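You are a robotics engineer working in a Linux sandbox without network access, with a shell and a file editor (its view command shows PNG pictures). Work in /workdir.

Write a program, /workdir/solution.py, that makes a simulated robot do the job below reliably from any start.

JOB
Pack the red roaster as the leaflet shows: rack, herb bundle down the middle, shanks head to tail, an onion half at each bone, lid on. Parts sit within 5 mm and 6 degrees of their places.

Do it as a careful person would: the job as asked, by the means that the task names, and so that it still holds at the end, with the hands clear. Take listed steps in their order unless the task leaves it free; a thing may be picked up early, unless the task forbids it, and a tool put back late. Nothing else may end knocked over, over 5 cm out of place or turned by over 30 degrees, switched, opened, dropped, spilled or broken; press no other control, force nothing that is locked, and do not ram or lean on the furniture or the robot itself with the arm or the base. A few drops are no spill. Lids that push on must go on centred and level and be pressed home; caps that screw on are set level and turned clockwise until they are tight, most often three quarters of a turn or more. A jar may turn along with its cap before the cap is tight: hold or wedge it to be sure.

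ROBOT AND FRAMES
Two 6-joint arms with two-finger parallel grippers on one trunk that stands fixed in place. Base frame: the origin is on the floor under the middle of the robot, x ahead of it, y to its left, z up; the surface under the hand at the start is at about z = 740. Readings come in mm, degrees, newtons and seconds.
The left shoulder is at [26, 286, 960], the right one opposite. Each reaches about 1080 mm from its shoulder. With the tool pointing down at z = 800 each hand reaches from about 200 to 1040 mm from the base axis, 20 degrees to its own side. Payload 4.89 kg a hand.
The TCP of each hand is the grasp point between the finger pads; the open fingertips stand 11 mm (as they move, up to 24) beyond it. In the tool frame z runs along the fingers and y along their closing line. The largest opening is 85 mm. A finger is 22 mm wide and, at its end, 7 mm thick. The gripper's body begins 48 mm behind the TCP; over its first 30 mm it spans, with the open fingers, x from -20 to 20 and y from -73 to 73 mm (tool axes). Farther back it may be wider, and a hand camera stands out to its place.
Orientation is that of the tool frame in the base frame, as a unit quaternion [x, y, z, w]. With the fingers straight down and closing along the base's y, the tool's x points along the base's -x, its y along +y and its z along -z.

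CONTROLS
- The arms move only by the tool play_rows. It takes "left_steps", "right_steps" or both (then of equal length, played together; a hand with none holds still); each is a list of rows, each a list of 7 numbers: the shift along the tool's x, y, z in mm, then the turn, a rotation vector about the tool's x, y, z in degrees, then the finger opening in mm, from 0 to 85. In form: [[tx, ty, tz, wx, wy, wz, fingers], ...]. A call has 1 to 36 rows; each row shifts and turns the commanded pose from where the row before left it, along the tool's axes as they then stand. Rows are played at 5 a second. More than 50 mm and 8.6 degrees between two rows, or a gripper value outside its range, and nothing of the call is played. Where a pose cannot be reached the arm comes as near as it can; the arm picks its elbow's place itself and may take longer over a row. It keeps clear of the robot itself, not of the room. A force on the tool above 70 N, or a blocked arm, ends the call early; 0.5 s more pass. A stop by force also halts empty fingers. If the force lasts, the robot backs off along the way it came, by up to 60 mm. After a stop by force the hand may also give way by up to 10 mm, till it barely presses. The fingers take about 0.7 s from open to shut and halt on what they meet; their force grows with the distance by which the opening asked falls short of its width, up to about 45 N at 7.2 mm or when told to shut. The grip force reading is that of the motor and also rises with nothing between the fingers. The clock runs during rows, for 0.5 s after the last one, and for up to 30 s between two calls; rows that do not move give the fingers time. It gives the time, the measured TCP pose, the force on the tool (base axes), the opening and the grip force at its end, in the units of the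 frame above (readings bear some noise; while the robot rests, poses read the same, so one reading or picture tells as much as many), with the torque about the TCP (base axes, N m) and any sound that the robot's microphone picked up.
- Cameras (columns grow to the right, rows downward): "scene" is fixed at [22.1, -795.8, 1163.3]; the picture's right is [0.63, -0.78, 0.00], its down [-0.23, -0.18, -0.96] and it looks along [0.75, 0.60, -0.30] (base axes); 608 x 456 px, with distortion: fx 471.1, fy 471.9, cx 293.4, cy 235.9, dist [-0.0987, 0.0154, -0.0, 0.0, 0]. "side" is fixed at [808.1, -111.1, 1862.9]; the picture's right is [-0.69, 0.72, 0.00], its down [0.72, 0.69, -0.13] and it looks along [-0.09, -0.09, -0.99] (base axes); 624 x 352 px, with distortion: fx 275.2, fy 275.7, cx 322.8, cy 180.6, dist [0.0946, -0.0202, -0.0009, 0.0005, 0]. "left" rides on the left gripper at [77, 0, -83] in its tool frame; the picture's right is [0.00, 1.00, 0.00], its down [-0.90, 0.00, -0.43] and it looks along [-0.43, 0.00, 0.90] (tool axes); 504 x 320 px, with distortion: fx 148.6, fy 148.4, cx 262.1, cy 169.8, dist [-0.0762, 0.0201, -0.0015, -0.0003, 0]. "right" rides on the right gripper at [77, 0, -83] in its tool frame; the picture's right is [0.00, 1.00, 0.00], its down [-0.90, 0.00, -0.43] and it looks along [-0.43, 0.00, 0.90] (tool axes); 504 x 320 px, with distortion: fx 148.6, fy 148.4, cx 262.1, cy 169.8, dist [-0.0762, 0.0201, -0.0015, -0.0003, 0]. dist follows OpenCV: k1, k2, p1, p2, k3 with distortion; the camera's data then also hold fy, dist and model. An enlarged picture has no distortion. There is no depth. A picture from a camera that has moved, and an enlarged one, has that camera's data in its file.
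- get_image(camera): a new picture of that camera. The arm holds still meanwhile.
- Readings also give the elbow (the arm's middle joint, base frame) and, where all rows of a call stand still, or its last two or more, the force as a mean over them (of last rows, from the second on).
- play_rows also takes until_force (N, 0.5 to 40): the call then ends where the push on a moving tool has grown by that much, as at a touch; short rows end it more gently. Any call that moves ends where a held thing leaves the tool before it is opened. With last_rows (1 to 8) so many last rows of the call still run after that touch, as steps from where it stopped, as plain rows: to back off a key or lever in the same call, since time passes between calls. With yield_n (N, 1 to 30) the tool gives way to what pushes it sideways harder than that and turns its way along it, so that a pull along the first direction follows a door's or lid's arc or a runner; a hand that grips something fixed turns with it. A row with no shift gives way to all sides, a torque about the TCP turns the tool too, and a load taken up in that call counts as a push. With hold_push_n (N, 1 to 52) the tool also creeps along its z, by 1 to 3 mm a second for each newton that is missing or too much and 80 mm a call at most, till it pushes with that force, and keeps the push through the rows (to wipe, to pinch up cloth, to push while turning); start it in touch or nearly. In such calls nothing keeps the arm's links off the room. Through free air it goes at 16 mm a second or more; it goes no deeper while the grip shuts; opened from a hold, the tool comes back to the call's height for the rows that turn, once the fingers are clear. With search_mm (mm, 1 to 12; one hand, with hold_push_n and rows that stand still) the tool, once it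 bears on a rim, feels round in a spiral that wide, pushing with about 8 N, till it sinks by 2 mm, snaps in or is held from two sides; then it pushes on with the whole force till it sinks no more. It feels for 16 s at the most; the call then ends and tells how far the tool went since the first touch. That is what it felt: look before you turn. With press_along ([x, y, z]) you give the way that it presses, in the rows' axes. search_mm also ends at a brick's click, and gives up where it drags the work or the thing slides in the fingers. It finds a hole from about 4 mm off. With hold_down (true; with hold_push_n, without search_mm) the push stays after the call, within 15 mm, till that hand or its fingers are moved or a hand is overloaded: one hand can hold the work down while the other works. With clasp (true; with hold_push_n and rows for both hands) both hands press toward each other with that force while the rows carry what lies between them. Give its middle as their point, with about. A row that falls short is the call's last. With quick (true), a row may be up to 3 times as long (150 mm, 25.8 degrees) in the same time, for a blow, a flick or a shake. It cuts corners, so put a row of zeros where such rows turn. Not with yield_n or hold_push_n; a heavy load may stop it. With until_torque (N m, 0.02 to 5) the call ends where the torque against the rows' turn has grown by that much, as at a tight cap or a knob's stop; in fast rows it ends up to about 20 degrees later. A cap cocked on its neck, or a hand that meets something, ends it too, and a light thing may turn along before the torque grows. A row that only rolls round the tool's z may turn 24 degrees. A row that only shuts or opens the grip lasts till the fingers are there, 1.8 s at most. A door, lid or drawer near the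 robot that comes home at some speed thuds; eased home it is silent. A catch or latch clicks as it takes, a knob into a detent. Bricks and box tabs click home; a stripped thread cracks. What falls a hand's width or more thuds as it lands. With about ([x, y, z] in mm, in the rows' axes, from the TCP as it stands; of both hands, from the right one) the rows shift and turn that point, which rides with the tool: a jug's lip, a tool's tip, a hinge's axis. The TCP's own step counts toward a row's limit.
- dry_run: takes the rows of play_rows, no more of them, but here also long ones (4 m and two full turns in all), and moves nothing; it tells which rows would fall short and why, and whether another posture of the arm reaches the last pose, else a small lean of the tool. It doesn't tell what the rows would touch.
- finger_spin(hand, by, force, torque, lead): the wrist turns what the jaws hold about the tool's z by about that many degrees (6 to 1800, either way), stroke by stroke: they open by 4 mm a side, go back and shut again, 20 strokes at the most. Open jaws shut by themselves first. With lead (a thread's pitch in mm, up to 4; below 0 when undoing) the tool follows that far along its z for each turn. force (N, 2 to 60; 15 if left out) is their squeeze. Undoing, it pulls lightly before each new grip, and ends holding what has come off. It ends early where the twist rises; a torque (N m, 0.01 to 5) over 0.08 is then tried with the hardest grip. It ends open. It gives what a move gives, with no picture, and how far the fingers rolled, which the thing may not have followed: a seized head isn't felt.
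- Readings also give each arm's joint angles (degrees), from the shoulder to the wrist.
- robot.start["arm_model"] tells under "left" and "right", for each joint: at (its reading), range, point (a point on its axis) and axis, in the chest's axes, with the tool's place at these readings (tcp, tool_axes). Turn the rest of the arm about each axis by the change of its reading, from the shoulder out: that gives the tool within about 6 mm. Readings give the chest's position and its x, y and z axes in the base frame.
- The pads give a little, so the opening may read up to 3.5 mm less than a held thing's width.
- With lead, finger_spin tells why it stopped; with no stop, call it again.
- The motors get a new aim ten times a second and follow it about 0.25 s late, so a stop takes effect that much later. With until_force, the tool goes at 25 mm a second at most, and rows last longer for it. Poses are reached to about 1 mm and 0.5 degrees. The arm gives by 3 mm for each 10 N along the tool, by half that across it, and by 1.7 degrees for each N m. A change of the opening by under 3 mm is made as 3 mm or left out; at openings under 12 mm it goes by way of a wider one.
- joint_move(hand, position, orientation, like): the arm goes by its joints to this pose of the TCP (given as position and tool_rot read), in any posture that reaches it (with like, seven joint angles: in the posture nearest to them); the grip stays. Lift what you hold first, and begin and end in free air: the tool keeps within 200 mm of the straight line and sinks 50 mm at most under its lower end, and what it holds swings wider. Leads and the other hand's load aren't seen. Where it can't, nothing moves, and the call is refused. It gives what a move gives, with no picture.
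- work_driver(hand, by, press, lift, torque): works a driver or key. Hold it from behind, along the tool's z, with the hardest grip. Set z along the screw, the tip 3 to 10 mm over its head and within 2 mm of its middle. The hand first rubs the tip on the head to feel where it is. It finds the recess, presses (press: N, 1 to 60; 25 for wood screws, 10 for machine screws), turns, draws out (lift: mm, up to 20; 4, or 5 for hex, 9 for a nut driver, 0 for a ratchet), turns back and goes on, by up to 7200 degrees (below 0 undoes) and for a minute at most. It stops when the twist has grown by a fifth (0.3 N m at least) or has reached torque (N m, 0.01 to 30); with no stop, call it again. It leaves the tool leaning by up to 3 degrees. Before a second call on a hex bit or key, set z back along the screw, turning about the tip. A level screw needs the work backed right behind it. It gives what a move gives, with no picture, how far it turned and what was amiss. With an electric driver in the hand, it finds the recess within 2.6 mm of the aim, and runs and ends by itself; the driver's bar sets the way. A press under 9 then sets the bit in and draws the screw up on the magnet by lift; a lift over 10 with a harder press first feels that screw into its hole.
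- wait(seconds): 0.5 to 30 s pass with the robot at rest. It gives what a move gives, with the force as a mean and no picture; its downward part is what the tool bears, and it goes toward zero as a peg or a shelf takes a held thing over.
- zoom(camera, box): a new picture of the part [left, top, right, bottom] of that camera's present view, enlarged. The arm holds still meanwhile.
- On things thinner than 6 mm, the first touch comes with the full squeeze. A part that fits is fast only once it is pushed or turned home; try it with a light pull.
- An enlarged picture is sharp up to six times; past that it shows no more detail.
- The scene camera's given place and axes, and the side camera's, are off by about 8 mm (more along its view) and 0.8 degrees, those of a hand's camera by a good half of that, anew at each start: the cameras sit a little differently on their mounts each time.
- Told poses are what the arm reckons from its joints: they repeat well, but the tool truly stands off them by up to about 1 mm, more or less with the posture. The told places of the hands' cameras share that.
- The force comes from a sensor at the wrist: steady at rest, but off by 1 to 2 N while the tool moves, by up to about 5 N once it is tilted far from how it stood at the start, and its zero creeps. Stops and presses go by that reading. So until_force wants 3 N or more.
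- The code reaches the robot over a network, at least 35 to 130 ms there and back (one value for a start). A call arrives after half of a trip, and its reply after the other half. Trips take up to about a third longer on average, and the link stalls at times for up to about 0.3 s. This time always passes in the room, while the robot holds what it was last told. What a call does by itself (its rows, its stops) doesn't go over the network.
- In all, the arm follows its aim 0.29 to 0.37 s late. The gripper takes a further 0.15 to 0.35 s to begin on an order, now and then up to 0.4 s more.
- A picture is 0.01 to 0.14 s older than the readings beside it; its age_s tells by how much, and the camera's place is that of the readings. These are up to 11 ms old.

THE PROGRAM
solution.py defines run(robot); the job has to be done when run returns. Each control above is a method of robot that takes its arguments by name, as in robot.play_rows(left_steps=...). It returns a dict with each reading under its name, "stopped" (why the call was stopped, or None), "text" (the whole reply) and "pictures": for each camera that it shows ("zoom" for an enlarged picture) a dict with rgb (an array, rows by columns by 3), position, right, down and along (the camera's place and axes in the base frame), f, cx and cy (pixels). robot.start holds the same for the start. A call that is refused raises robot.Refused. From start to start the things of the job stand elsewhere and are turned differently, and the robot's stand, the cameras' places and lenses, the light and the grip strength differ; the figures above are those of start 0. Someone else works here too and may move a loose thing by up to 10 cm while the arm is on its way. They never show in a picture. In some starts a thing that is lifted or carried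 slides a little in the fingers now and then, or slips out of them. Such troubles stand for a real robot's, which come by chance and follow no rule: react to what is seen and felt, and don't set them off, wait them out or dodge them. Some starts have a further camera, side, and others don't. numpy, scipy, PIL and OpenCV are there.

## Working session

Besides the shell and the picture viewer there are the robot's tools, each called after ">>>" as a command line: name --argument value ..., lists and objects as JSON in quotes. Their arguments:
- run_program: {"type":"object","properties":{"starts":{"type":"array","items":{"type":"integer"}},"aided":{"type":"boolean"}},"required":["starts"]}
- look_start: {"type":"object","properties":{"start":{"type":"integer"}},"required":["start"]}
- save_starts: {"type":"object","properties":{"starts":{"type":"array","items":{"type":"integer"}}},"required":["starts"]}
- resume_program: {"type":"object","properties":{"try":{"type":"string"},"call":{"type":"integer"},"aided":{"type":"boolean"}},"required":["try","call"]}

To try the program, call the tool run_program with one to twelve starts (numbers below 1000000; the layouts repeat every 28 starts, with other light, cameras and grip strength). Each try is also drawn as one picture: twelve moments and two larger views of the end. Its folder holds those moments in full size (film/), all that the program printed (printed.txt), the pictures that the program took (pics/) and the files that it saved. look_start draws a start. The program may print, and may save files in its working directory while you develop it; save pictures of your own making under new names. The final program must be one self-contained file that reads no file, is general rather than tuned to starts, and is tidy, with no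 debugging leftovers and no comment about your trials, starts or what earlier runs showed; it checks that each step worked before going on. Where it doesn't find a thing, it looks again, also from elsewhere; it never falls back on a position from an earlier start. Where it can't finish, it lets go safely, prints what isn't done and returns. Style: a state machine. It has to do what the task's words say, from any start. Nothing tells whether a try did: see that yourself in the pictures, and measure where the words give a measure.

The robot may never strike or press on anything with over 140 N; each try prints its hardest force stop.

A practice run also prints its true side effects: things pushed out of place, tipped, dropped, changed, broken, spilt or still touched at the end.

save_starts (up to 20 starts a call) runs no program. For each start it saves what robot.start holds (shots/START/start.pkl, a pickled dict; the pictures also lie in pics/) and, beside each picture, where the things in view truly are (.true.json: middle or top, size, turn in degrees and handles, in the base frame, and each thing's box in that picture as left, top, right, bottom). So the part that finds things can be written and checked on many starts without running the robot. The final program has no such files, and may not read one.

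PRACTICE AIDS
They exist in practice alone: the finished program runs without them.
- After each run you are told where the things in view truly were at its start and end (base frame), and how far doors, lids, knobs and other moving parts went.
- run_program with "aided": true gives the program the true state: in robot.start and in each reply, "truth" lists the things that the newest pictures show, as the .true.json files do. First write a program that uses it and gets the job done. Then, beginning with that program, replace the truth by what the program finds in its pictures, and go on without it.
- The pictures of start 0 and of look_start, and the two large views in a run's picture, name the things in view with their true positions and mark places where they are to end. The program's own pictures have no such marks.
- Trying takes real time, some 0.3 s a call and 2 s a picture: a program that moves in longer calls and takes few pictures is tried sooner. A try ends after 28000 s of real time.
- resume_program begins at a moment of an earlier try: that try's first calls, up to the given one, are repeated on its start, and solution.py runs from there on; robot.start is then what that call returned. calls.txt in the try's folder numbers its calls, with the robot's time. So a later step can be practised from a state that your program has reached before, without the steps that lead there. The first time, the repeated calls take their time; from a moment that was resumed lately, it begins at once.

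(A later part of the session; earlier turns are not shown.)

```bash
cd /workdir && cat src/e_job.py
```

```text
# ---------------------------------------------------------------------------------------------
# The job

Slot = namedtuple("Slot", "name shape pose")        # pose: in the roaster's frame

SLOTS = (
    Slot("rack", RACK, shift(0, 0, DECK)),
    Slot("herb bundle", HERB, shift(0, 0, DECK + HERB.rest)),
    Slot("left shank", SHANK, level(-28, 41, DECK + SHANK.rest, 0)),
    Slot("right shank", SHANK, level(28, -41, DECK + SHANK.rest, 180)),
    Slot("far onion half", ONION, shift(70, 38, DECK + ONION.rest)),
    Slot("near onion half", ONION, shift(-70, -38, DECK + ONION.rest)),
    Slot("lid", LID, shift(0, 0, LID_SEAT)),
)
COUNTS = {ROASTER: 1, LID: 1, RACK: 1, SHANK: 2, ONION: 2, HERB: 1}

FIRST_LOOKS = ((800, -50), (800, 200), (800, -350), (680, -50), (900, 50))
NARROWEST = 12.2            # on their way to a narrower opening the fingers would let go
MOST_SETBACKS, MOST_TRANSFERS = 50, 90


class Job:
    """A state machine. Each state is a method that returns the next one, or None at the end."""

    def __init__(self, robot):
        self.robot = robot
        self.left, self.right = Arm(robot, "left"), Arm(robot, "right")
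        self.arm = self.left
        self.things = []
        self.hints = {}             # for each shape, where to begin looking for a missing one
        self.filled = {}            # for each filled slot's name, the thing in it
        self.spots = []             # places where food may be put down: (position, cost)
        self.row = None             # where the rack stood at first
        self.calibrated = []
        self.thing, self.slots, self.arms, self.plan = None, [], [], None
        self.in_hand = None         # pose of the held thing in the tool frame
        self.fruitless = []         # the shapes sought in vain on the whole table
        self.most_filled = 0
        self.mishaps = 0            # since the job last got further
        self.alarms = 0             # checks in a row at which something seemed to have moved
        self.setbacks = self.transfers = 0

    def run(self):
        state = self.find_rack
        while state:
            try:
                state = state()
            except (Retry, self.robot.Refused) as trouble:
                print(f"Setback: {trouble}")
                self.setbacks += 1
                if self.setbacks > MOST_SETBACKS + 3:
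                    break
                state = self.recover if self.setbacks <= MOST_SETBACKS else self.finish
            except GiveUp as reason:
                print(f"Cannot go on: {reason}")
                state = self.finish
        missing = [slot.name for slot in SLOTS if slot.name not in self.filled]
        print("Not in place: " + ", ".join(missing) if missing else "The roaster is packed.")

    # -- What is known ---------------------------------------------------------------------

    def known(self, shape):
        return [thing for thing in self.things if thing.shape is shape]

    def lacks(self, shape):
        return len(self.known(shape)) < COUNTS[shape]

    def others(self, thing):
        return [other for other in self.things if other is not thing]

    def forget(self, thing):
        self.things = self.others(thing)
        self.hints[thing.shape] = thing.pose[:2, 3]
        self.filled = {name: other for name, other in self.filled.items() if other is not thing}

    @property
    def roaster(self):
        return self.known(ROASTER)[0]

    def in_roaster(self, pose):
        return not self.lacks(ROASTER) and oval_distance(
            apply(inverse(self.roaster.pose), [pose[:3, 3]]), 121, 86)[0] < 0

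    def contents(self):
        return [thing for thing in self.things
                if thing.shape is not ROASTER and self.in_roaster(thing.pose)]

    def move_roaster(self, pose):
        """Take a new measure of the roaster; what lies in it goes along."""
        pose = min((pose @ turn for turn in ROASTER.turns()),
                   key=lambda turned: abs(wrap(yaw_of(turned) - yaw_of(self.roaster.pose))))
        change = pose @ inverse(self.roaster.pose)
        for thing in self.contents() + [self.roaster]:
            thing.pose = change @ thing.pose

    def fills(self, thing, slot):
        """Whether a thing lies well in a slot. At first it has to lie better than is asked."""
        error = inverse(self.roaster.pose @ slot.pose) @ thing.pose
        turned = 0.0 if thing.shape is ONION else abs(wrap(yaw_of(error), thing.shape.period))
        settled = thing.corrections >= 2 or self.filled.get(slot.name) is thing
        most_off, most_turned = (4.0, 5.0) if settled else (3.0, 3.5)
        return (thing.shape is slot.shape and thing.is_level
                and np.linalg.norm(error[:3, 3]) < most_off and turned < most_turned)

    # -- Looking ---------------------------------------------------------------------------

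    def use(self, arm):
        if arm is not self.arm:
            self.arm.park()
            self.arm = arm

    def nearer_arm(self, point):
        """The right arm, which serves the roaster, unless the point is too far for it."""
        spare = [arm.reach(placed(DOWN, point))[0] for arm in (self.right, self.left)]
        return self.right if spare[0] > min(-30.0, spare[1]) and point[1] < 330 else self.left

    def look(self, arm, point, radius, distance, slant=8.0, aside=0.0, swing=0.0):
        self.use(arm)
        arm.go(arm.viewpoint(point, distance, slant, aside, swing))
        return arm.picture(ball(point, radius, 30))

    def look_twice(self, arm, point, radius, distance, aside):
        first = aside if arm.pose[1, 3] > point[1] else -aside
        return [self.look(arm, point, radius, distance, aside=angle) for angle in (first, -first)]

    def without_others(self, views, thing):
        for other in self.others(thing):
            views = [other.shape.hide(view, other.pose) for view in views]
        return views

    def refit(self, thing, views):
        """Measure a thing in two pictures. False if they do not show it near its last place."""
        shape, views = thing.shape, self.without_others(views, thing)
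        fits = [shape.measure(views, thing.pose)] + locate(shape, views, thing.pose[:3, 3], 30)
        pose, share = max(fits, key=lambda fit: fit[1])
        if share < shape.least_share or gap(pose, thing.pose) > 45:
            return False
        supports = (DECK,) if self.in_roaster(pose) and not shape.firm else shape.supports
        flat = shape.flattened(views, pose, share, supports)
        thing.pose, thing.is_level = (pose, False) if flat is None else (flat, True)
        return True

    def find_rim(self, views):
        """The roaster's pose, near its last one, and the share of its rim that fits."""
        last = self.roaster.pose
        guesses = [last] + ROASTER.candidates(views[0], last[:3, 3], 120)[:2]
        return max((ROASTER.measure(views, guess) for guess in guesses), key=lambda fit: fit[1])

    def scan(self, point, half, aside=16):
        """Look for whatever is missing, round a point of the table."""
        point = np.r_[point, TABLE + 25]
        views = self.look_twice(self.nearer_arm(point), point, half + 10, 200 + 0.85 * half, aside)
        for shape in COUNTS:
            rest = self.without_others(views, None)
            for pose, _ in locate(shape, rest, point, half) if self.lacks(shape) else ():
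                taken = any(gap(pose, thing.pose) < 60 if shape.firm else
                            thing.shape.distance(apply(inverse(thing.pose), [pose[:3, 3]]))[0] < 0
                            for thing in self.things if thing.shape is shape or not shape.firm)
                if self.lacks(shape) and not taken:
                    self.things.append(Thing(shape, pose))

    def seek(self, shape, scans):
        for scan in scans:
            if self.lacks(shape):
                self.scan(*scan)

    def seek_everywhere(self, shape):
        places = [(self.row[0] + dx, y) for dx in (-130, 90) for y in range(-520, 521, 208)]
        places.sort(key=lambda place: np.linalg.norm(place - self.hints[shape]))
        self.seek(shape, [(place, 160) for place in places])

    def verify(self, is_unmoved, name):
        """Act on a single picture's word that something has moved, unless it always says so."""
        if not is_unmoved and self.alarms < 2:
            self.alarms += 1
            raise Retry(f"the {name} has moved")

    # -- Handling --------------------------------------------------------------------------

    def close_on_food(self, width):
        """Send the fingers well inside a width: at a mere touch they may shut with full force."""
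        arm, bite = self.arm, self.thing.shape.bite
        arm.fingers(width - bite)
        if arm.squeeze < 1 and arm.asked - bite > NARROWEST:
            arm.fingers(arm.asked - bite)

    def holds(self):
        """Whether the thing is in the hand. A slack grip on food is taken up in small steps."""
        arm, shape = self.arm, self.thing.shape
        for _ in range(0 if shape.firm else 4):
            lack = shape.squeeze - arm.squeeze
            if lack < 2.5 or arm.squeeze < 1 or arm.asked <= NARROWEST:
                break
            arm.fingers(max(NARROWEST, arm.asked - min(lack / 3.5, 2.5)))
        return arm.squeeze > 2.5 and arm.opening > 0.5 * self.plan.grip.hold.width

    def check_hold(self):
        if not self.holds():
            raise Retry(f"the {self.thing.shape.name} has left the hand")

    def hover(self, tool):
        return self.arm.within_reach(raised(tool, max(0.0, TRAVEL - tool[2, 3])))

    def rise(self):
        """Lift the hand clear of everything, straight up for a start."""
        start = self.arm.pose
        if start[2, 3] < TRAVEL - 10:
            self.arm.move(raised(start, min(LIFT, TRAVEL - start[2, 3])), self.hover(start), step=20)

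    def feel_down(self, tool):
        """Lower the load toward a tool pose until it rests. Gives how far over the pose that is."""
        arm, touch = self.arm, self.thing.shape.touch
        arm.go(self.hover(tool))
        if arm.move(raised(tool, LIFT), raised(tool, 6), step=3.0, until_force=touch):
            self.check_hold()
            arm.go(raised(arm.pose, 6))
        arm.move(raised(tool, 4), raised(tool, -12), step=0.8, until_force=touch)
        return arm.pose[2, 3] - tool[2, 3]

    def let_go(self, margin):
        arm = self.arm
        self.thing.pose, self.in_hand = arm.pose @ self.in_hand, None
        arm.fingers(arm.opening + 2 * margin + 1)
        arm.go(backed(arm.pose), step=10)
        self.rise()

    def spare_places(self):
        """Stances in which to put the thing down away from the roaster, for a better grip later."""
        thing, shape = self.thing, self.thing.shape
        if shape.firm:
            return [stance(shape, thing.home @ turn) for turn in shape.turns()]
        chance, stances = np.random.default_rng(self.transfers), []
        for (spot, cost), yaw in itertools.product(self.spots, range(0, 360, 30)):
            pose = level(*spot, yaw) @ shape.righted(thing.pose)
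            cost += chance.uniform(0, 0.4 * self.mishaps) + 0.008 * min(
                (abs(wrap(yaw - yaw_of(self.roaster.pose @ slot.pose), shape.period))
                 for slot in self.slots), default=0)
            if clearance(apply(pose, shape.points[::7]), self.others(thing)) > 8:
                stances.append(stance(shape, pose, cost))
        return stances

    # -- States ----------------------------------------------------------------------------

    def find_rack(self):
        for x, y in FIRST_LOOKS:
            point = np.array([x, y, TABLE + PLATE])
            view = self.look(self.nearer_arm(point), point, 260, 480, 18)
            for pose in RACK.candidates(view, point, 220):
                self.things = [Thing(RACK, placed(pose, (*pose[:2, 3], point[2])))]
                return self.calibrate
        raise GiveUp("the rack is nowhere to be seen")

    def calibrate(self):
        """Find how each camera sits on its hand, from pictures of the rack."""
        rack, = self.things
        for arm in (self.right, self.left):
            if arm in self.calibrated:
                continue
            swing, sightings = 70 - 12 * (self.setbacks % 4), []
            for distance, slant, turn in ((420, 15, 0), (300, 30, -swing), (260, 42, 0),
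                                          (300, 30, swing), (200, 8, 0)):
                view = self.look(arm, rack.pose[:3, 3], 125, distance, slant, swing=turn)
                found = find_holes(view, placed(np.eye(4), rack.pose[:3, 3]), (150, 150))
                if found:
                    sightings.append((view, *found[1:]))
            mount, pose, miss = calibrate(sightings) if len(sightings) >= 4 else (None, None, np.inf)
            if miss > 0.8 + 0.2 * self.setbacks:
                raise Retry("the pictures of the rack do not agree")
            arm.mount, rack.pose = mount, pose
            self.calibrated.append(arm)
        x, y = self.row = rack.pose[:2, 3]
        self.hints = {shape: np.array([x, y - 300] if shape.firm else [x + 20, y + 190])
                      for shape in COUNTS}
        return self.take_stock

    def take_stock(self):
        """Look for what is missing, where it is likeliest to be."""
        for shape in reversed(COUNTS):
            place = np.minimum(self.hints[shape], [self.row[0] + 160, 560])
            self.seek(shape, [(place, 240), (place, 130)])
        self.seek_everywhere(ROASTER)
        if self.lacks(ROASTER):
            raise GiveUp("the roaster is nowhere to be seen")
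        if not self.spots:
            near = max(self.roaster.pose[0, 3] - 70, self.row[0] - 105)
            self.spots = [((near + dx, self.row[1], TABLE), dx / 60) for dx in (0, 70, 140)]
        return self.inspect

    def inspect(self):
        """Measure the roaster and what lies in it or on it."""
        roaster = self.roaster
        covers = [thing for thing in self.contents() if thing.shape.firm and thing.pose[2, 3] > TABLE + 45]
        arm = self.right
        views = self.look_twice(arm, roaster.pose[:3, 3] + [0, 0, 70], 150, 260, 20 if covers else 12)
        if not covers:
            pose, share = self.find_rim(views)
            if share < ROASTER.least_share:
                self.forget(roaster)
                raise Retry("the roaster is not where it was")
            self.move_roaster(pose)
        food = [thing for thing in self.contents() if not thing.shape.firm]
        for thing in covers or food or self.contents():
            if not self.refit(thing, views):
                self.forget(thing)
                raise Retry(f"the {thing.shape.name} is not to be seen in the roaster")
        self.filled = {slot.name: thing for slot in SLOTS for thing in self.contents()
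                       if self.fills(thing, slot)}
        return self.choose

    def choose(self):
        """Take the leaflet's first step that is not done, and a thing to do it with."""
        empty = [slot for slot in SLOTS if slot.name not in self.filled]
        if not empty:
            return self.finish
        self.transfers += 1
        if self.transfers > MOST_TRANSFERS:
            raise GiveUp("too many attempts")
        if len(self.filled) > self.most_filled:
            self.most_filled, self.mishaps = len(self.filled), 0
        shape = empty[0].shape
        self.slots = [slot for slot in empty if slot.shape is shape]
        loose = [thing for thing in self.things if thing not in self.filled.values()]
        strays = [thing for thing in self.contents() if thing in loose]
        if strays:
            stray = max(strays, key=lambda thing: thing.pose[2, 3] - thing.shape.rest
                        + 6 * (thing.shape is not shape))
            if stray.shape is not shape:
                self.slots = []
            return self.aim_at(stray)
        if self.lacks(shape) and self.fruitless.count(shape) < 2:
            return self.search
        loose = [thing for thing in loose if thing.shape is shape]
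        if not loose:
            raise GiveUp(f"no {shape.name} is to be seen")
        return self.aim_at(min(loose, key=lambda thing: gap(thing.pose, self.roaster.pose)))

    def search(self):
        """Look in the roaster and all over the table for the part that is needed next."""
        shape, middle = self.slots[0].shape, self.roaster.pose[:2, 3]
        self.seek(shape, [(middle, 110, 8), (middle, 110, 22)])
        self.seek_everywhere(shape)
        if self.lacks(shape):
            self.fruitless.append(shape)
        return self.inspect

    def aim_at(self, thing):
        self.thing = thing
        first = self.right if thing.shape.firm else self.nearer_arm(thing.pose[:3, 3])
        self.arms = [first, self.left if first is self.right else self.right]
        if len(thing.bumps) // 8 % 2:
            self.arms.reverse()
        return self.measure

    def measure(self):
        """Look closely at the thing, with the camera of the arm that is to take it."""
        thing, shape = self.thing, self.thing.shape
        if self.in_roaster(thing.pose):
            thing.corrections += 1
            self.arms = [self.right]
            self.use(self.right)
            return self.make_plan
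        views = self.look_twice(self.arms[0], thing.pose[:3, 3], shape.size + 25,
                                max(230, 190 + shape.size), 20 if shape.firm else 25)
        before = thing.pose
        if not self.refit(thing, views):
            self.forget(thing)
            print(f"The {shape.name} is not where it was.")
            return self.take_stock
        if gap(before, thing.pose) > 15:
            return self.choose
        if shape.firm and thing.is_level:
            thing.home = thing.pose
        return self.make_plan

    def make_plan(self):
        thing, arm, others = self.thing, self.arms[0], self.others(self.thing)
        goals = [stance(thing.shape, self.roaster.pose @ slot.pose @ turn,
                        0.005 * gap(thing.pose, self.roaster.pose @ slot.pose))
                 for slot in self.slots for turn in thing.shape.turns()]
        self.plan = None
        if arm is self.right and thing.is_level and goals:
            self.plan = plan_transfer(arm, thing, goals, others, self.mishaps)
            self.mishaps += self.plan is None and thing.is_staged
        self.plan = self.plan or plan_transfer(arm, thing, self.spare_places(), others, self.mishaps)
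        if self.plan:
            return self.grasp
        self.arms.pop(0)
        if self.arms:
            return self.measure
        self.mishaps += 1
        near = [other for other in others if not other.shape.firm and gap(other.pose, thing.pose) < 110
                and other not in self.filled.values()]
        if not near or not self.slots:
            raise Retry(f"no way to take the {thing.shape.name}")
        self.slots = []
        return self.aim_at(min(near, key=lambda other: gap(other.pose, thing.pose)))

    def grasp(self):
        arm, thing, plan = self.arm, self.thing, self.plan
        shape, (entry, hold, _) = thing.shape, plan.grip
        tool = plan.start @ entry.tool
        arm.asked = entry.width + 2 * plan.pick_margin
        arm.go(self.hover(backed(tool)))
        arm.go(backed(tool), step=4.0, until_force=6.0)
        views = self.without_others([arm.picture(ball(thing.pose[:3, 3], shape.size + 20, 30))], thing)
        pose, share = shape.fit(views, plan.start, (10, 10, 1, 0.5, 0.5, 10), (8, 5, 3, 2.5))
        self.verify(share > 0.7 * shape.least_share and gap(pose, plan.start) < 5, shape.name)
        arm.move(tool, step=2.5, until_force=5.0)
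        if miss_of(arm.pose, tool) > 3:
            thing.bumps.extend(fingertips(arm.pose, arm.opening))
            raise Retry(f"the fingers did not get to the {shape.name}")
        if shape.firm:
            arm.fingers(0)
        else:
            self.close_on_food(hold.width)
        if not self.holds() or not hold.width - 9 < arm.opening < entry.width + 6:
            thing.bumps.extend(fingertips(arm.pose, arm.opening))
            raise Retry(f"the fingers have not closed on the {shape.name} as they should")
        self.in_hand = shift(*(inverse(arm.pose) @ tool)[:3, 3] * [1, 0, 1]) @ inverse(hold.tool)
        return self.carry

    def carry(self):
        """Bring the thing over its goal, and see that both are still as they were."""
        arm, thing, shape = self.arm, self.thing, self.thing.shape
        if not shape.firm and thing.is_level and thing.pose[2, 3] > TABLE + shape.rest + 6 \
                and not self.in_roaster(thing.pose):
            self.spots.append(((*thing.pose[:2, 3], TABLE + BOARD), 3.0))
        self.forget(thing)
        self.things.append(thing)
        thing.bumps = []
        arm.go(raised(arm.pose, LIFT), self.hover(arm.pose), step=20)
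        self.check_hold()
        arm.go(self.hover(self.plan.goal @ inverse(self.in_hand)), step=30, turn=6)
        self.check_hold()
        thing.pose = arm.pose @ self.in_hand
        views = self.without_others([arm.picture(ball(thing.pose[:3, 3], shape.size + 10, 25))], thing)
        if shape is not LID:
            pose, share = shape.fit(views, thing.pose, (8, 1, 4, 1, 10, 2), (8, 5, 3, 2.5))
            slide = untwist(inverse(thing.pose) @ pose)
            if share > 0.7 * shape.least_share and (
                    shape is RACK or np.linalg.norm(slide[:3]) > 5 or np.linalg.norm(slide[3:]) > 7):
                self.in_hand = inverse(arm.pose) @ pose
        if not shape.firm and self.in_roaster(self.plan.goal):
            view = shape.hide(arm.picture(apply(self.roaster.pose, ROASTER.points)), thing.pose)
            pose, share = self.find_rim([view])
            self.verify(share > 0.35 and gap(pose, self.roaster.pose) < 5, ROASTER.name)
        self.alarms = 0
        return self.set_down

    def set_down(self):
        packing = self.in_roaster(self.plan.goal)
        height = self.feel_down(self.plan.goal @ inverse(self.in_hand))
        if packing and height > (6 if self.thing.shape is LID else 8):
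            raise Retry(f"the {self.thing.shape.name} met something over its place")
        self.let_go(self.plan.put_margin)
        self.thing.is_staged = not packing
        return self.inspect if packing or self.in_roaster(self.plan.start) else self.choose

    def put_back(self):
        self.rise()
        self.feel_down(self.plan.start @ inverse(self.in_hand))
        self.let_go(self.plan.pick_margin)

    def recover(self):
        """Get the hand empty and clear, and doubt what was near it."""
        if len(self.calibrated) < 2:
            return self.find_rack
        self.empty_hand()
        self.mishaps += 1
        return self.take_stock

    def empty_hand(self):
        arm = self.arm
        if self.in_hand is not None and self.holds():
            self.put_back()
        elif self.in_hand is not None:
            self.thing.pose, self.in_hand = arm.pose @ self.in_hand, None
            self.forget(self.thing)
        if arm.pose[2, 3] < TRAVEL - 40:
            arm.fingers(max(arm.opening + 6, 20))
            arm.move(arm.pose @ shift(0, 0, -30), step=10)
        self.rise()

    def finish(self):
        self.empty_hand()
        self.arm.park()


def run(robot):
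    Job(robot).run()
```

```bash
cd /workdir && cat src/b_vision.py src/d_plan.py
```

```text
# ---------------------------------------------------------------------------------------------
# Fitting a pose to what is seen

LOOSE = (40, 40, 40, 40, 40, 40)        # how far a fit may leave its first guess, in the part's axes
FLAT = (40, 40, 0.05, 0.02, 0.02, 40)


def sight_planes(view, pixels, normals):
    """The planes through the camera and these short lines in its picture: normals and offsets."""
    along = np.c_[-normals[:, 1], normals[:, 0]]
    planes = unit(np.cross(view.rays(pixels), view.rays(pixels + along)))
    return planes, planes @ view.eye


def settle(pose, points, planes, offsets, guess, leeway, scale):
    """The pose that lays the part's points into their planes. Also gives each point's miss."""
    stiff = 1 / np.square(leeway)
    for _ in range(4):
        miss = (apply(pose, points) * planes).sum(1) - offsets
        local = planes @ pose[:3, :3]
        slope = np.c_[local, np.radians(np.cross(points, local))]
        weight = 0.25 / (1 + (miss / scale) ** 2) ** 2
        step = np.linalg.solve((slope.T * weight) @ slope + np.diag(stiff),
                               -(slope.T * weight) @ miss - stiff * untwist(inverse(guess) @ pose))
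        pose = pose @ twist(step)
    return pose, (apply(pose, points) * planes).sum(1) - offsets


def find_edges(shape, view, points, normals, span):
    """Where the picture turns from strong colour to pale, within span mm along each normal."""
    pixels = view.project(points)
    offsets = np.linspace(-span - 3, span + 3, 61)
    pace = offsets[1] - offsets[0]
    per_mm = normals / view.mm_per_pixel(points)[:, None]
    probes = pixels[:, None] + per_mm[:, None] * offsets[:, None]
    profile = shape.pallor(sample(view.colour, probes))
    blur = max(0.8, span / 6, np.median(view.mm_per_pixel(points))) / pace
    rise = gaussian_filter1d(profile, blur, order=1, mode="nearest") * blur * 2.5
    contrast = rise / (gaussian_filter1d(profile, blur, mode="nearest") + 10)
    hidden = gaussian_filter1d(1.0 - view.sees(probes), blur, mode="nearest") > 0.05
    peak = (rise >= np.roll(rise, 1, 1)) & (rise > np.roll(rise, -1, 1))
    usable = peak & ~hidden & (np.abs(offsets) <= span)
    best = np.argmax(usable * contrast * np.exp(-0.5 * (offsets / span) ** 2), 1).clip(1, 59)
    row = np.arange(len(points))
    before, top, after = (rise[row, best + k] for k in (-1, 0, 1))
    fine = (0.5 * (before - after) / np.minimum(before - 2 * top + after, -1e-6)).clip(-1, 1)
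    found = usable[row, best] & (contrast[row, best] > 0.22)
    return pixels + per_mm * (offsets[best] + fine * pace)[:, None], found, ~hidden[:, 30]


def fit_outline(shape, views, guess, leeway, spans):
    """Fit a shape's outline to pictures. Gives the pose and the share of the outline that fits."""
    pose, share = guess, 0.0
    for span in spans:
        points, planes, offsets, in_sight = [], [], [], 0
        for view in views:
            outline, normals = shape.outline(view, pose)
            if len(outline) < 5:
                continue
            pixels, found, visible = find_edges(shape, view, apply(pose, outline), normals, span)
            plane, offset = sight_planes(view, pixels[found], normals[found])
            points.append(outline[found])
            planes.append(plane)
            offsets.append(offset)
            in_sight += (visible | found).sum()
        if sum(map(len, points)) < 15:
            return pose, 0.0
        pose, miss = settle(pose, np.concatenate(points), np.concatenate(planes),
                            np.concatenate(offsets), guess, leeway, max(1.2, span / 2))
        share = (np.abs(miss) < shape.slack).sum() / max(in_sight, 40)
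    return pose, share


def rectify(view, frame, half, pace):
    """The picture as it lies on a frame's x-y plane, and which of its pixels were in sight."""
    x, y = (np.arange(-size, size + pace / 2, pace) for size in half)
    points = apply(frame, np.stack([*np.meshgrid(x, y), np.zeros((len(y), len(x)))], -1))
    pixels = view.project(points).astype(np.float32)
    fine = pace / max(view.mm_per_pixel(frame[:3, 3]), 0.05)
    colour = cv2.GaussianBlur(view.colour, (0, 0), fine / 2) if fine > 2 else view.colour
    image = cv2.remap(colour, pixels, None, cv2.INTER_LINEAR, borderMode=cv2.BORDER_REPLICATE)
    return image, cv2.remap(view.free, pixels, None, cv2.INTER_NEAREST) > 0, points


def hues(colour):
    """How much more red, and more blue, than green there is, as logarithms."""
    logs = np.log(colour + 6.0)
    return logs[..., 0] - logs[..., 1], logs[..., 2] - logs[..., 1]


def ramp(value, low, high):
    return np.clip((value - low) / (high - low), 0, 1)


# ---------------------------------------------------------------------------------------------
# The rack, known by its holes. Its frame lies in the top of its plate, x along its length.

HOLE_PITCH = (17.74, 17.64)
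HOLES = np.array([(i, j) for i in range(-5, 6) for j in range(-3, 4)
                  if abs(i) + abs(j) <= 6 and (j or abs(i) < 4)])
PLATE = 9.2                 # top of the plate over the rack's feet


def hole_spots(view, frame, half):
    """The middles of dark dots that are a hole's size on this plane."""
    pace = 0.6
    image, in_sight, points = rectify(view, frame, half, pace)
    shade = np.log(image.mean(2) + 8)
    ring = cv2.circle(np.zeros((21, 21), np.uint8), (10, 10), 10, 1, 1)
    depth = cv2.erode(cv2.GaussianBlur(shade, (0, 0), 1.2), ring) - cv2.GaussianBlur(shade, (0, 0), 2)
    clear = cv2.erode(in_sight.astype(np.uint8), ring, borderValue=0) > 0
    peaks = (depth == cv2.dilate(depth, np.ones((15, 15)))) & (depth > 0.1) & clear
    grid = np.stack(np.mgrid[-8:9, -8:9][::-1], -1)
    spots = []
    for row, column in zip(*np.nonzero(peaks)):
        patch = shade[row - 8:row + 9, column - 8:column + 9]
        dark = np.clip((shade[row, column] - patch) / depth[row, column] + 0.75, 0, 0.4)
        dark *= np.linalg.norm(grid, axis=-1) < 8.5
        middle = (dark[..., None] * grid).sum((0, 1)) / dark.sum() * pace
        spots.append(points[row, column] + frame[:3, :2] @ middle)
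    return np.reshape(spots, (-1, 3))


def largest_lattice(spots):
    """The largest square grid among plane points: its cells and the points that fill them."""
    best = np.zeros((0, 2), int), np.zeros(0, int)
    if len(spots) < 12:
        return best
    tree = cKDTree(spots)
    for seed in range(len(spots)):
        step = spots[tree.query(spots[seed], 2)[1][1]] - spots[seed]
        miss, near = tree.query(spots[seed] + [-step[1], step[0]])
        if seed in best[1] or miss > 3 or not 13 < np.linalg.norm(step) < 24:
            continue
        mapping = np.r_[np.c_[step, spots[near] - spots[seed], spots[seed]], [[0, 0, 1]]]
        for size in (1, 2, 3, 5, 7, 10):
            cells = np.array(list(itertools.product(range(-size, size + 1), repeat=2)))
            miss, index = tree.query(cv2.perspectiveTransform(cells[None] * 1.0, mapping)[0])
            cells, index = cells[miss < 3], index[miss < 3]
            mapping = cv2.findHomography(cells * 1.0, spots[index])[0] if len(cells) > 5 else None
            if mapping is None:
                break
        if mapping is not None and len(cells) == len(set(index)) > len(best[0]):
            best = cells, index
    return best


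def hole_points(cells):
    return np.c_[cells * HOLE_PITCH, np.zeros(len(cells))]


def fit_holes(sightings, guess, leeway=LOOSE):
    """The rack's pose from sightings (view, holes, their pixels), and which holes fit it."""
    planes, offsets = zip(*(sight_planes(view, pixels, np.tile(normal, (len(pixels), 1)))
                            for normal in np.eye(2) for view, _, pixels in sightings))
    points = np.concatenate([holes for _, holes, _ in sightings] * 2)
    pose = guess
    for scale in (30, 3, 0.7):
        pose, miss = settle(pose, points, np.concatenate(planes), np.concatenate(offsets),
                            guess, leeway, scale)
    return pose, np.hypot(*miss.reshape(2, -1)) < 1.5


def find_holes(view, frame, half):
    """Search a plane for the rack. Gives its pose, the holes seen and their pixels, or None."""
    spots = hole_spots(view, frame, half)
    cells, index = largest_lattice(apply(inverse(frame), spots)[:, :2])
    if len(cells) < 24:
        return None
    known = set(map(tuple, HOLES))
    layouts = [turned - np.round(turned.mean(0)).astype(int) + offset
               for turned in (cells, cells[:, ::-1] * [1, -1])
               for offset in itertools.product(range(-3, 4), repeat=2)]
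    hits = [np.array([tuple(cell) in known for cell in layout]) for layout in layouts]
    best = np.argmax([hit.sum() - 0.01 * np.abs(layout.mean(0)).sum()
                      for hit, layout in zip(hits, layouts)])
    points, spots = hole_points(layouts[best][hits[best]]), spots[index[hits[best]]]
    axes = np.linalg.lstsq(np.c_[points[:, :2], np.ones(len(points))], spots, rcond=None)[0]
    guess = level(*axes[2], np.degrees(np.arctan2(axes[0, 1], axes[0, 0])))
    pose, good = fit_holes([(view, points, view.project(spots))], guess)
    points, pixels = points[good], view.project(spots[good])
    if abs(yaw_of(pose)) > 90:
        pose, points = pose @ turn_z(180), -points
    return (pose, points, pixels) if len(points) >= 24 and pose[2, 3] > TABLE - 25 else None


def calibrate(sightings):
    """The camera's true place on its mount, from pictures of the rack lying flat on the table.

    Gives the correction, the rack's pose and the largest mean miss of any picture, in mm.
    """
    def rack_at(q):
        return level(q[0], q[1], TABLE + PLATE + q[2], q[3])

    def misses(q):
        for view, points, pixels in sightings:
            world = apply(rack_at(q), points)
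            yield (view.project(world, view.told @ twist(q[4:])) - pixels) * view.mm_per_pixel(
                world)[:, None]

    def residuals(q):
        doubts = np.r_[q[2] / 0.3, q[4:7] / 6.0, q[7:] / 0.7]
        return np.r_[np.concatenate(list(misses(q))).ravel(), doubts]

    view, points, pixels = sightings[0]
    flat = np.linalg.lstsq(np.c_[points[:, :2], np.ones(len(points))],
                           view.on_plane(pixels, TABLE + PLATE), rcond=None)[0]
    first = np.r_[flat[2, :2], 0, np.degrees(np.arctan2(flat[0, 1], flat[0, 0])), np.zeros(6)]
    q = least_squares(residuals, first, loss="soft_l1", f_scale=1.0).x
    return twist(q[4:]), rack_at(q), max(np.linalg.norm(miss, axis=1).mean() for miss in misses(q))


# ---------------------------------------------------------------------------------------------
# Planning how to take a part from where it lies to where it should lie

ROOMY = 12.0                # more clearance than this gains nothing
APPROACH = 60.0             # the hand comes and goes along its fingers, over this length
LIFT = 70.0                 # a part has to be within reach up to this far over where it rests

Stance = namedtuple("Stance", "cost pose floor")    # pose: of the part
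Plan = namedtuple("Plan", "grip start goal pick_margin put_margin")


class Thing:
    """A part that has been seen."""

    def __init__(self, shape, pose):
        self.shape, self.pose = shape, pose
        self.home = pose            # where it last stood on the table
        self.is_level = self.is_staged = False
        self.bumps = []             # where fingertips were stopped on their way to it
        self.corrections = 0


def raised(pose, height):
    return shift(0, 0, height) @ pose


def backed(pose):
    return pose @ shift(0, 0, -APPROACH)


@functools.lru_cache(maxsize=None)
def gripper_points(opening):
    """Points all over the fingers, and on the connector, camera and wrist behind them."""
    points = [(x, side * y, z)
              for half, corners in finger_blocks(opening)
              for a, b in zip(corners, corners[1:] + corners[:1])
              for y, z in np.linspace(a, b, int(np.hypot(*np.subtract(a, b)) / 5) + 1, False)
              for x in np.linspace(-half, half, 5) for side in (1, -1)]
    points += itertools.product((-54, -42, -31), (-20, 0, 20), (-73, -92, -111))
    points += [(x, y, z) for x, z in ((85, -73), (97, -95), (64, -83)) for y in (-13, 0, 13)]
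    return np.r_[points, oval(38, 38, 2, 16) + [0, 0, -93]]


def clearance(points, things):
    """The least distance from these points to these things, up to ROOMY."""
    points, room = points[points[:, 2] < TABLE + 105], ROOMY
    for thing in things:
        near = points[np.hypot(*(points - thing.pose[:3, 3]).T[:2]) < thing.shape.size + ROOMY]
        if len(near):
            room = min(room, thing.shape.distance(apply(inverse(thing.pose), near)).min())
    return room


def hand_room(tool, opening, floor, others):
    """The clearance of the gripper at a pose and as it rises from there, and its lowest point."""
    points = apply(tool, gripper_points(round(opening)))
    lowest = points[:, 2].min()
    if lowest < floor + 1.5:
        return -np.inf, lowest
    tips = points[points[:, 2] < lowest + 10]
    return clearance(np.r_[points, tips + [0, 0, 12], tips + [0, 0, 24]], others), lowest


def stance(shape, pose, cost=0.0):
    """A part that is not level may lean on something, with the table under the rest of it."""
    floor = apply(pose, shape.points)[:, 2].min() if tilt_of(pose) < 1 else TABLE
    return Stance(cost, pose, max(floor, TABLE))


def best_stance(arm, jaws, stances, others, least_room, budget, kerb=TABLE, bumps=()):
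    """The cheapest of these stances for the jaws, with its full cost; None if all are over budget.

    Under the height kerb, and near the bumps, the fingers might meet something that is not known.
    """
    best = None
    for cost, pose, floor in stances:
        tool = pose @ jaws.tool
        cost += (tilt_of(tool @ DOWN) / 30) ** 2 + 0.004 * abs(arm.reach(tool)[1])
        for bump, tip in itertools.product(bumps, fingertips(tool, jaws.width)):
            cost += 1.5 / (1 + (np.hypot(*(bump - tip)[:2]) / 10) ** 2)
        if cost < budget and all(map(arm.reaches, (tool, raised(tool, LIFT), backed(tool)))):
            room, lowest = hand_room(tool, jaws.width + 4, floor, others)
            if room >= least_room:
                cost += 12 / (room + 3) + 0.15 * max(0.0, max(floor + 4, kerb) - lowest)
                if cost < budget:
                    best, budget = Stance(cost, pose, floor), cost
    return best


def finger_margin(jaws, held, others, widest=8):
    """How far to open each finger from the part: as near to it as to anything else."""
    def least_gap(margin):
        opening = jaws.width + 2 * margin
        return min(margin, hand_room(held.pose @ jaws.tool, opening, held.floor, others)[0])

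    return max((margin for margin in (2, 3, 4, 6, 8) if margin <= widest), key=least_gap)


def plan_transfer(arm, thing, goals, others, mishaps):
    """The best grip by which an arm can take a thing to one of these stances, or None.

    After mishaps a sure hold counts for more and room for less, and the choice is varied.
    """
    shape, chance = thing.shape, np.random.default_rng(mishaps)
    least_room = max(-2.0, 0.5 - 0.5 * mishaps - 1.5 * thing.is_staged)
    starts = [stance(shape, thing.pose @ turn) for turn in shape.turns()]
    grips = [grip._replace(cost=grip.cost * (1 + 0.3 * mishaps) + chance.uniform(0, 0.4 * mishaps))
             for grip in shape.grips(thing.pose)]
    best, budget = None, np.inf
    for grip in sorted(grips, key=lambda grip: grip.cost):
        put = best_stance(arm, grip.hold, goals, others, least_room, budget - grip.cost)
        pick = put and best_stance(arm, grip.entry, starts, others, least_room,
                                   budget - grip.cost - put.cost, TABLE + BOARD + 2, thing.bumps)
        if pick:
            best, budget = (grip, pick, put), grip.cost + put.cost + pick.cost
    if best is None:
        return None
    grip, pick, put = best
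    widest = (8, 3, 2, 4)[len(thing.bumps) // 2 % 4]
    return Plan(grip, pick.pose, put.pose, finger_margin(grip.entry, pick, others, widest),
                finger_margin(grip.hold, put, others))
```

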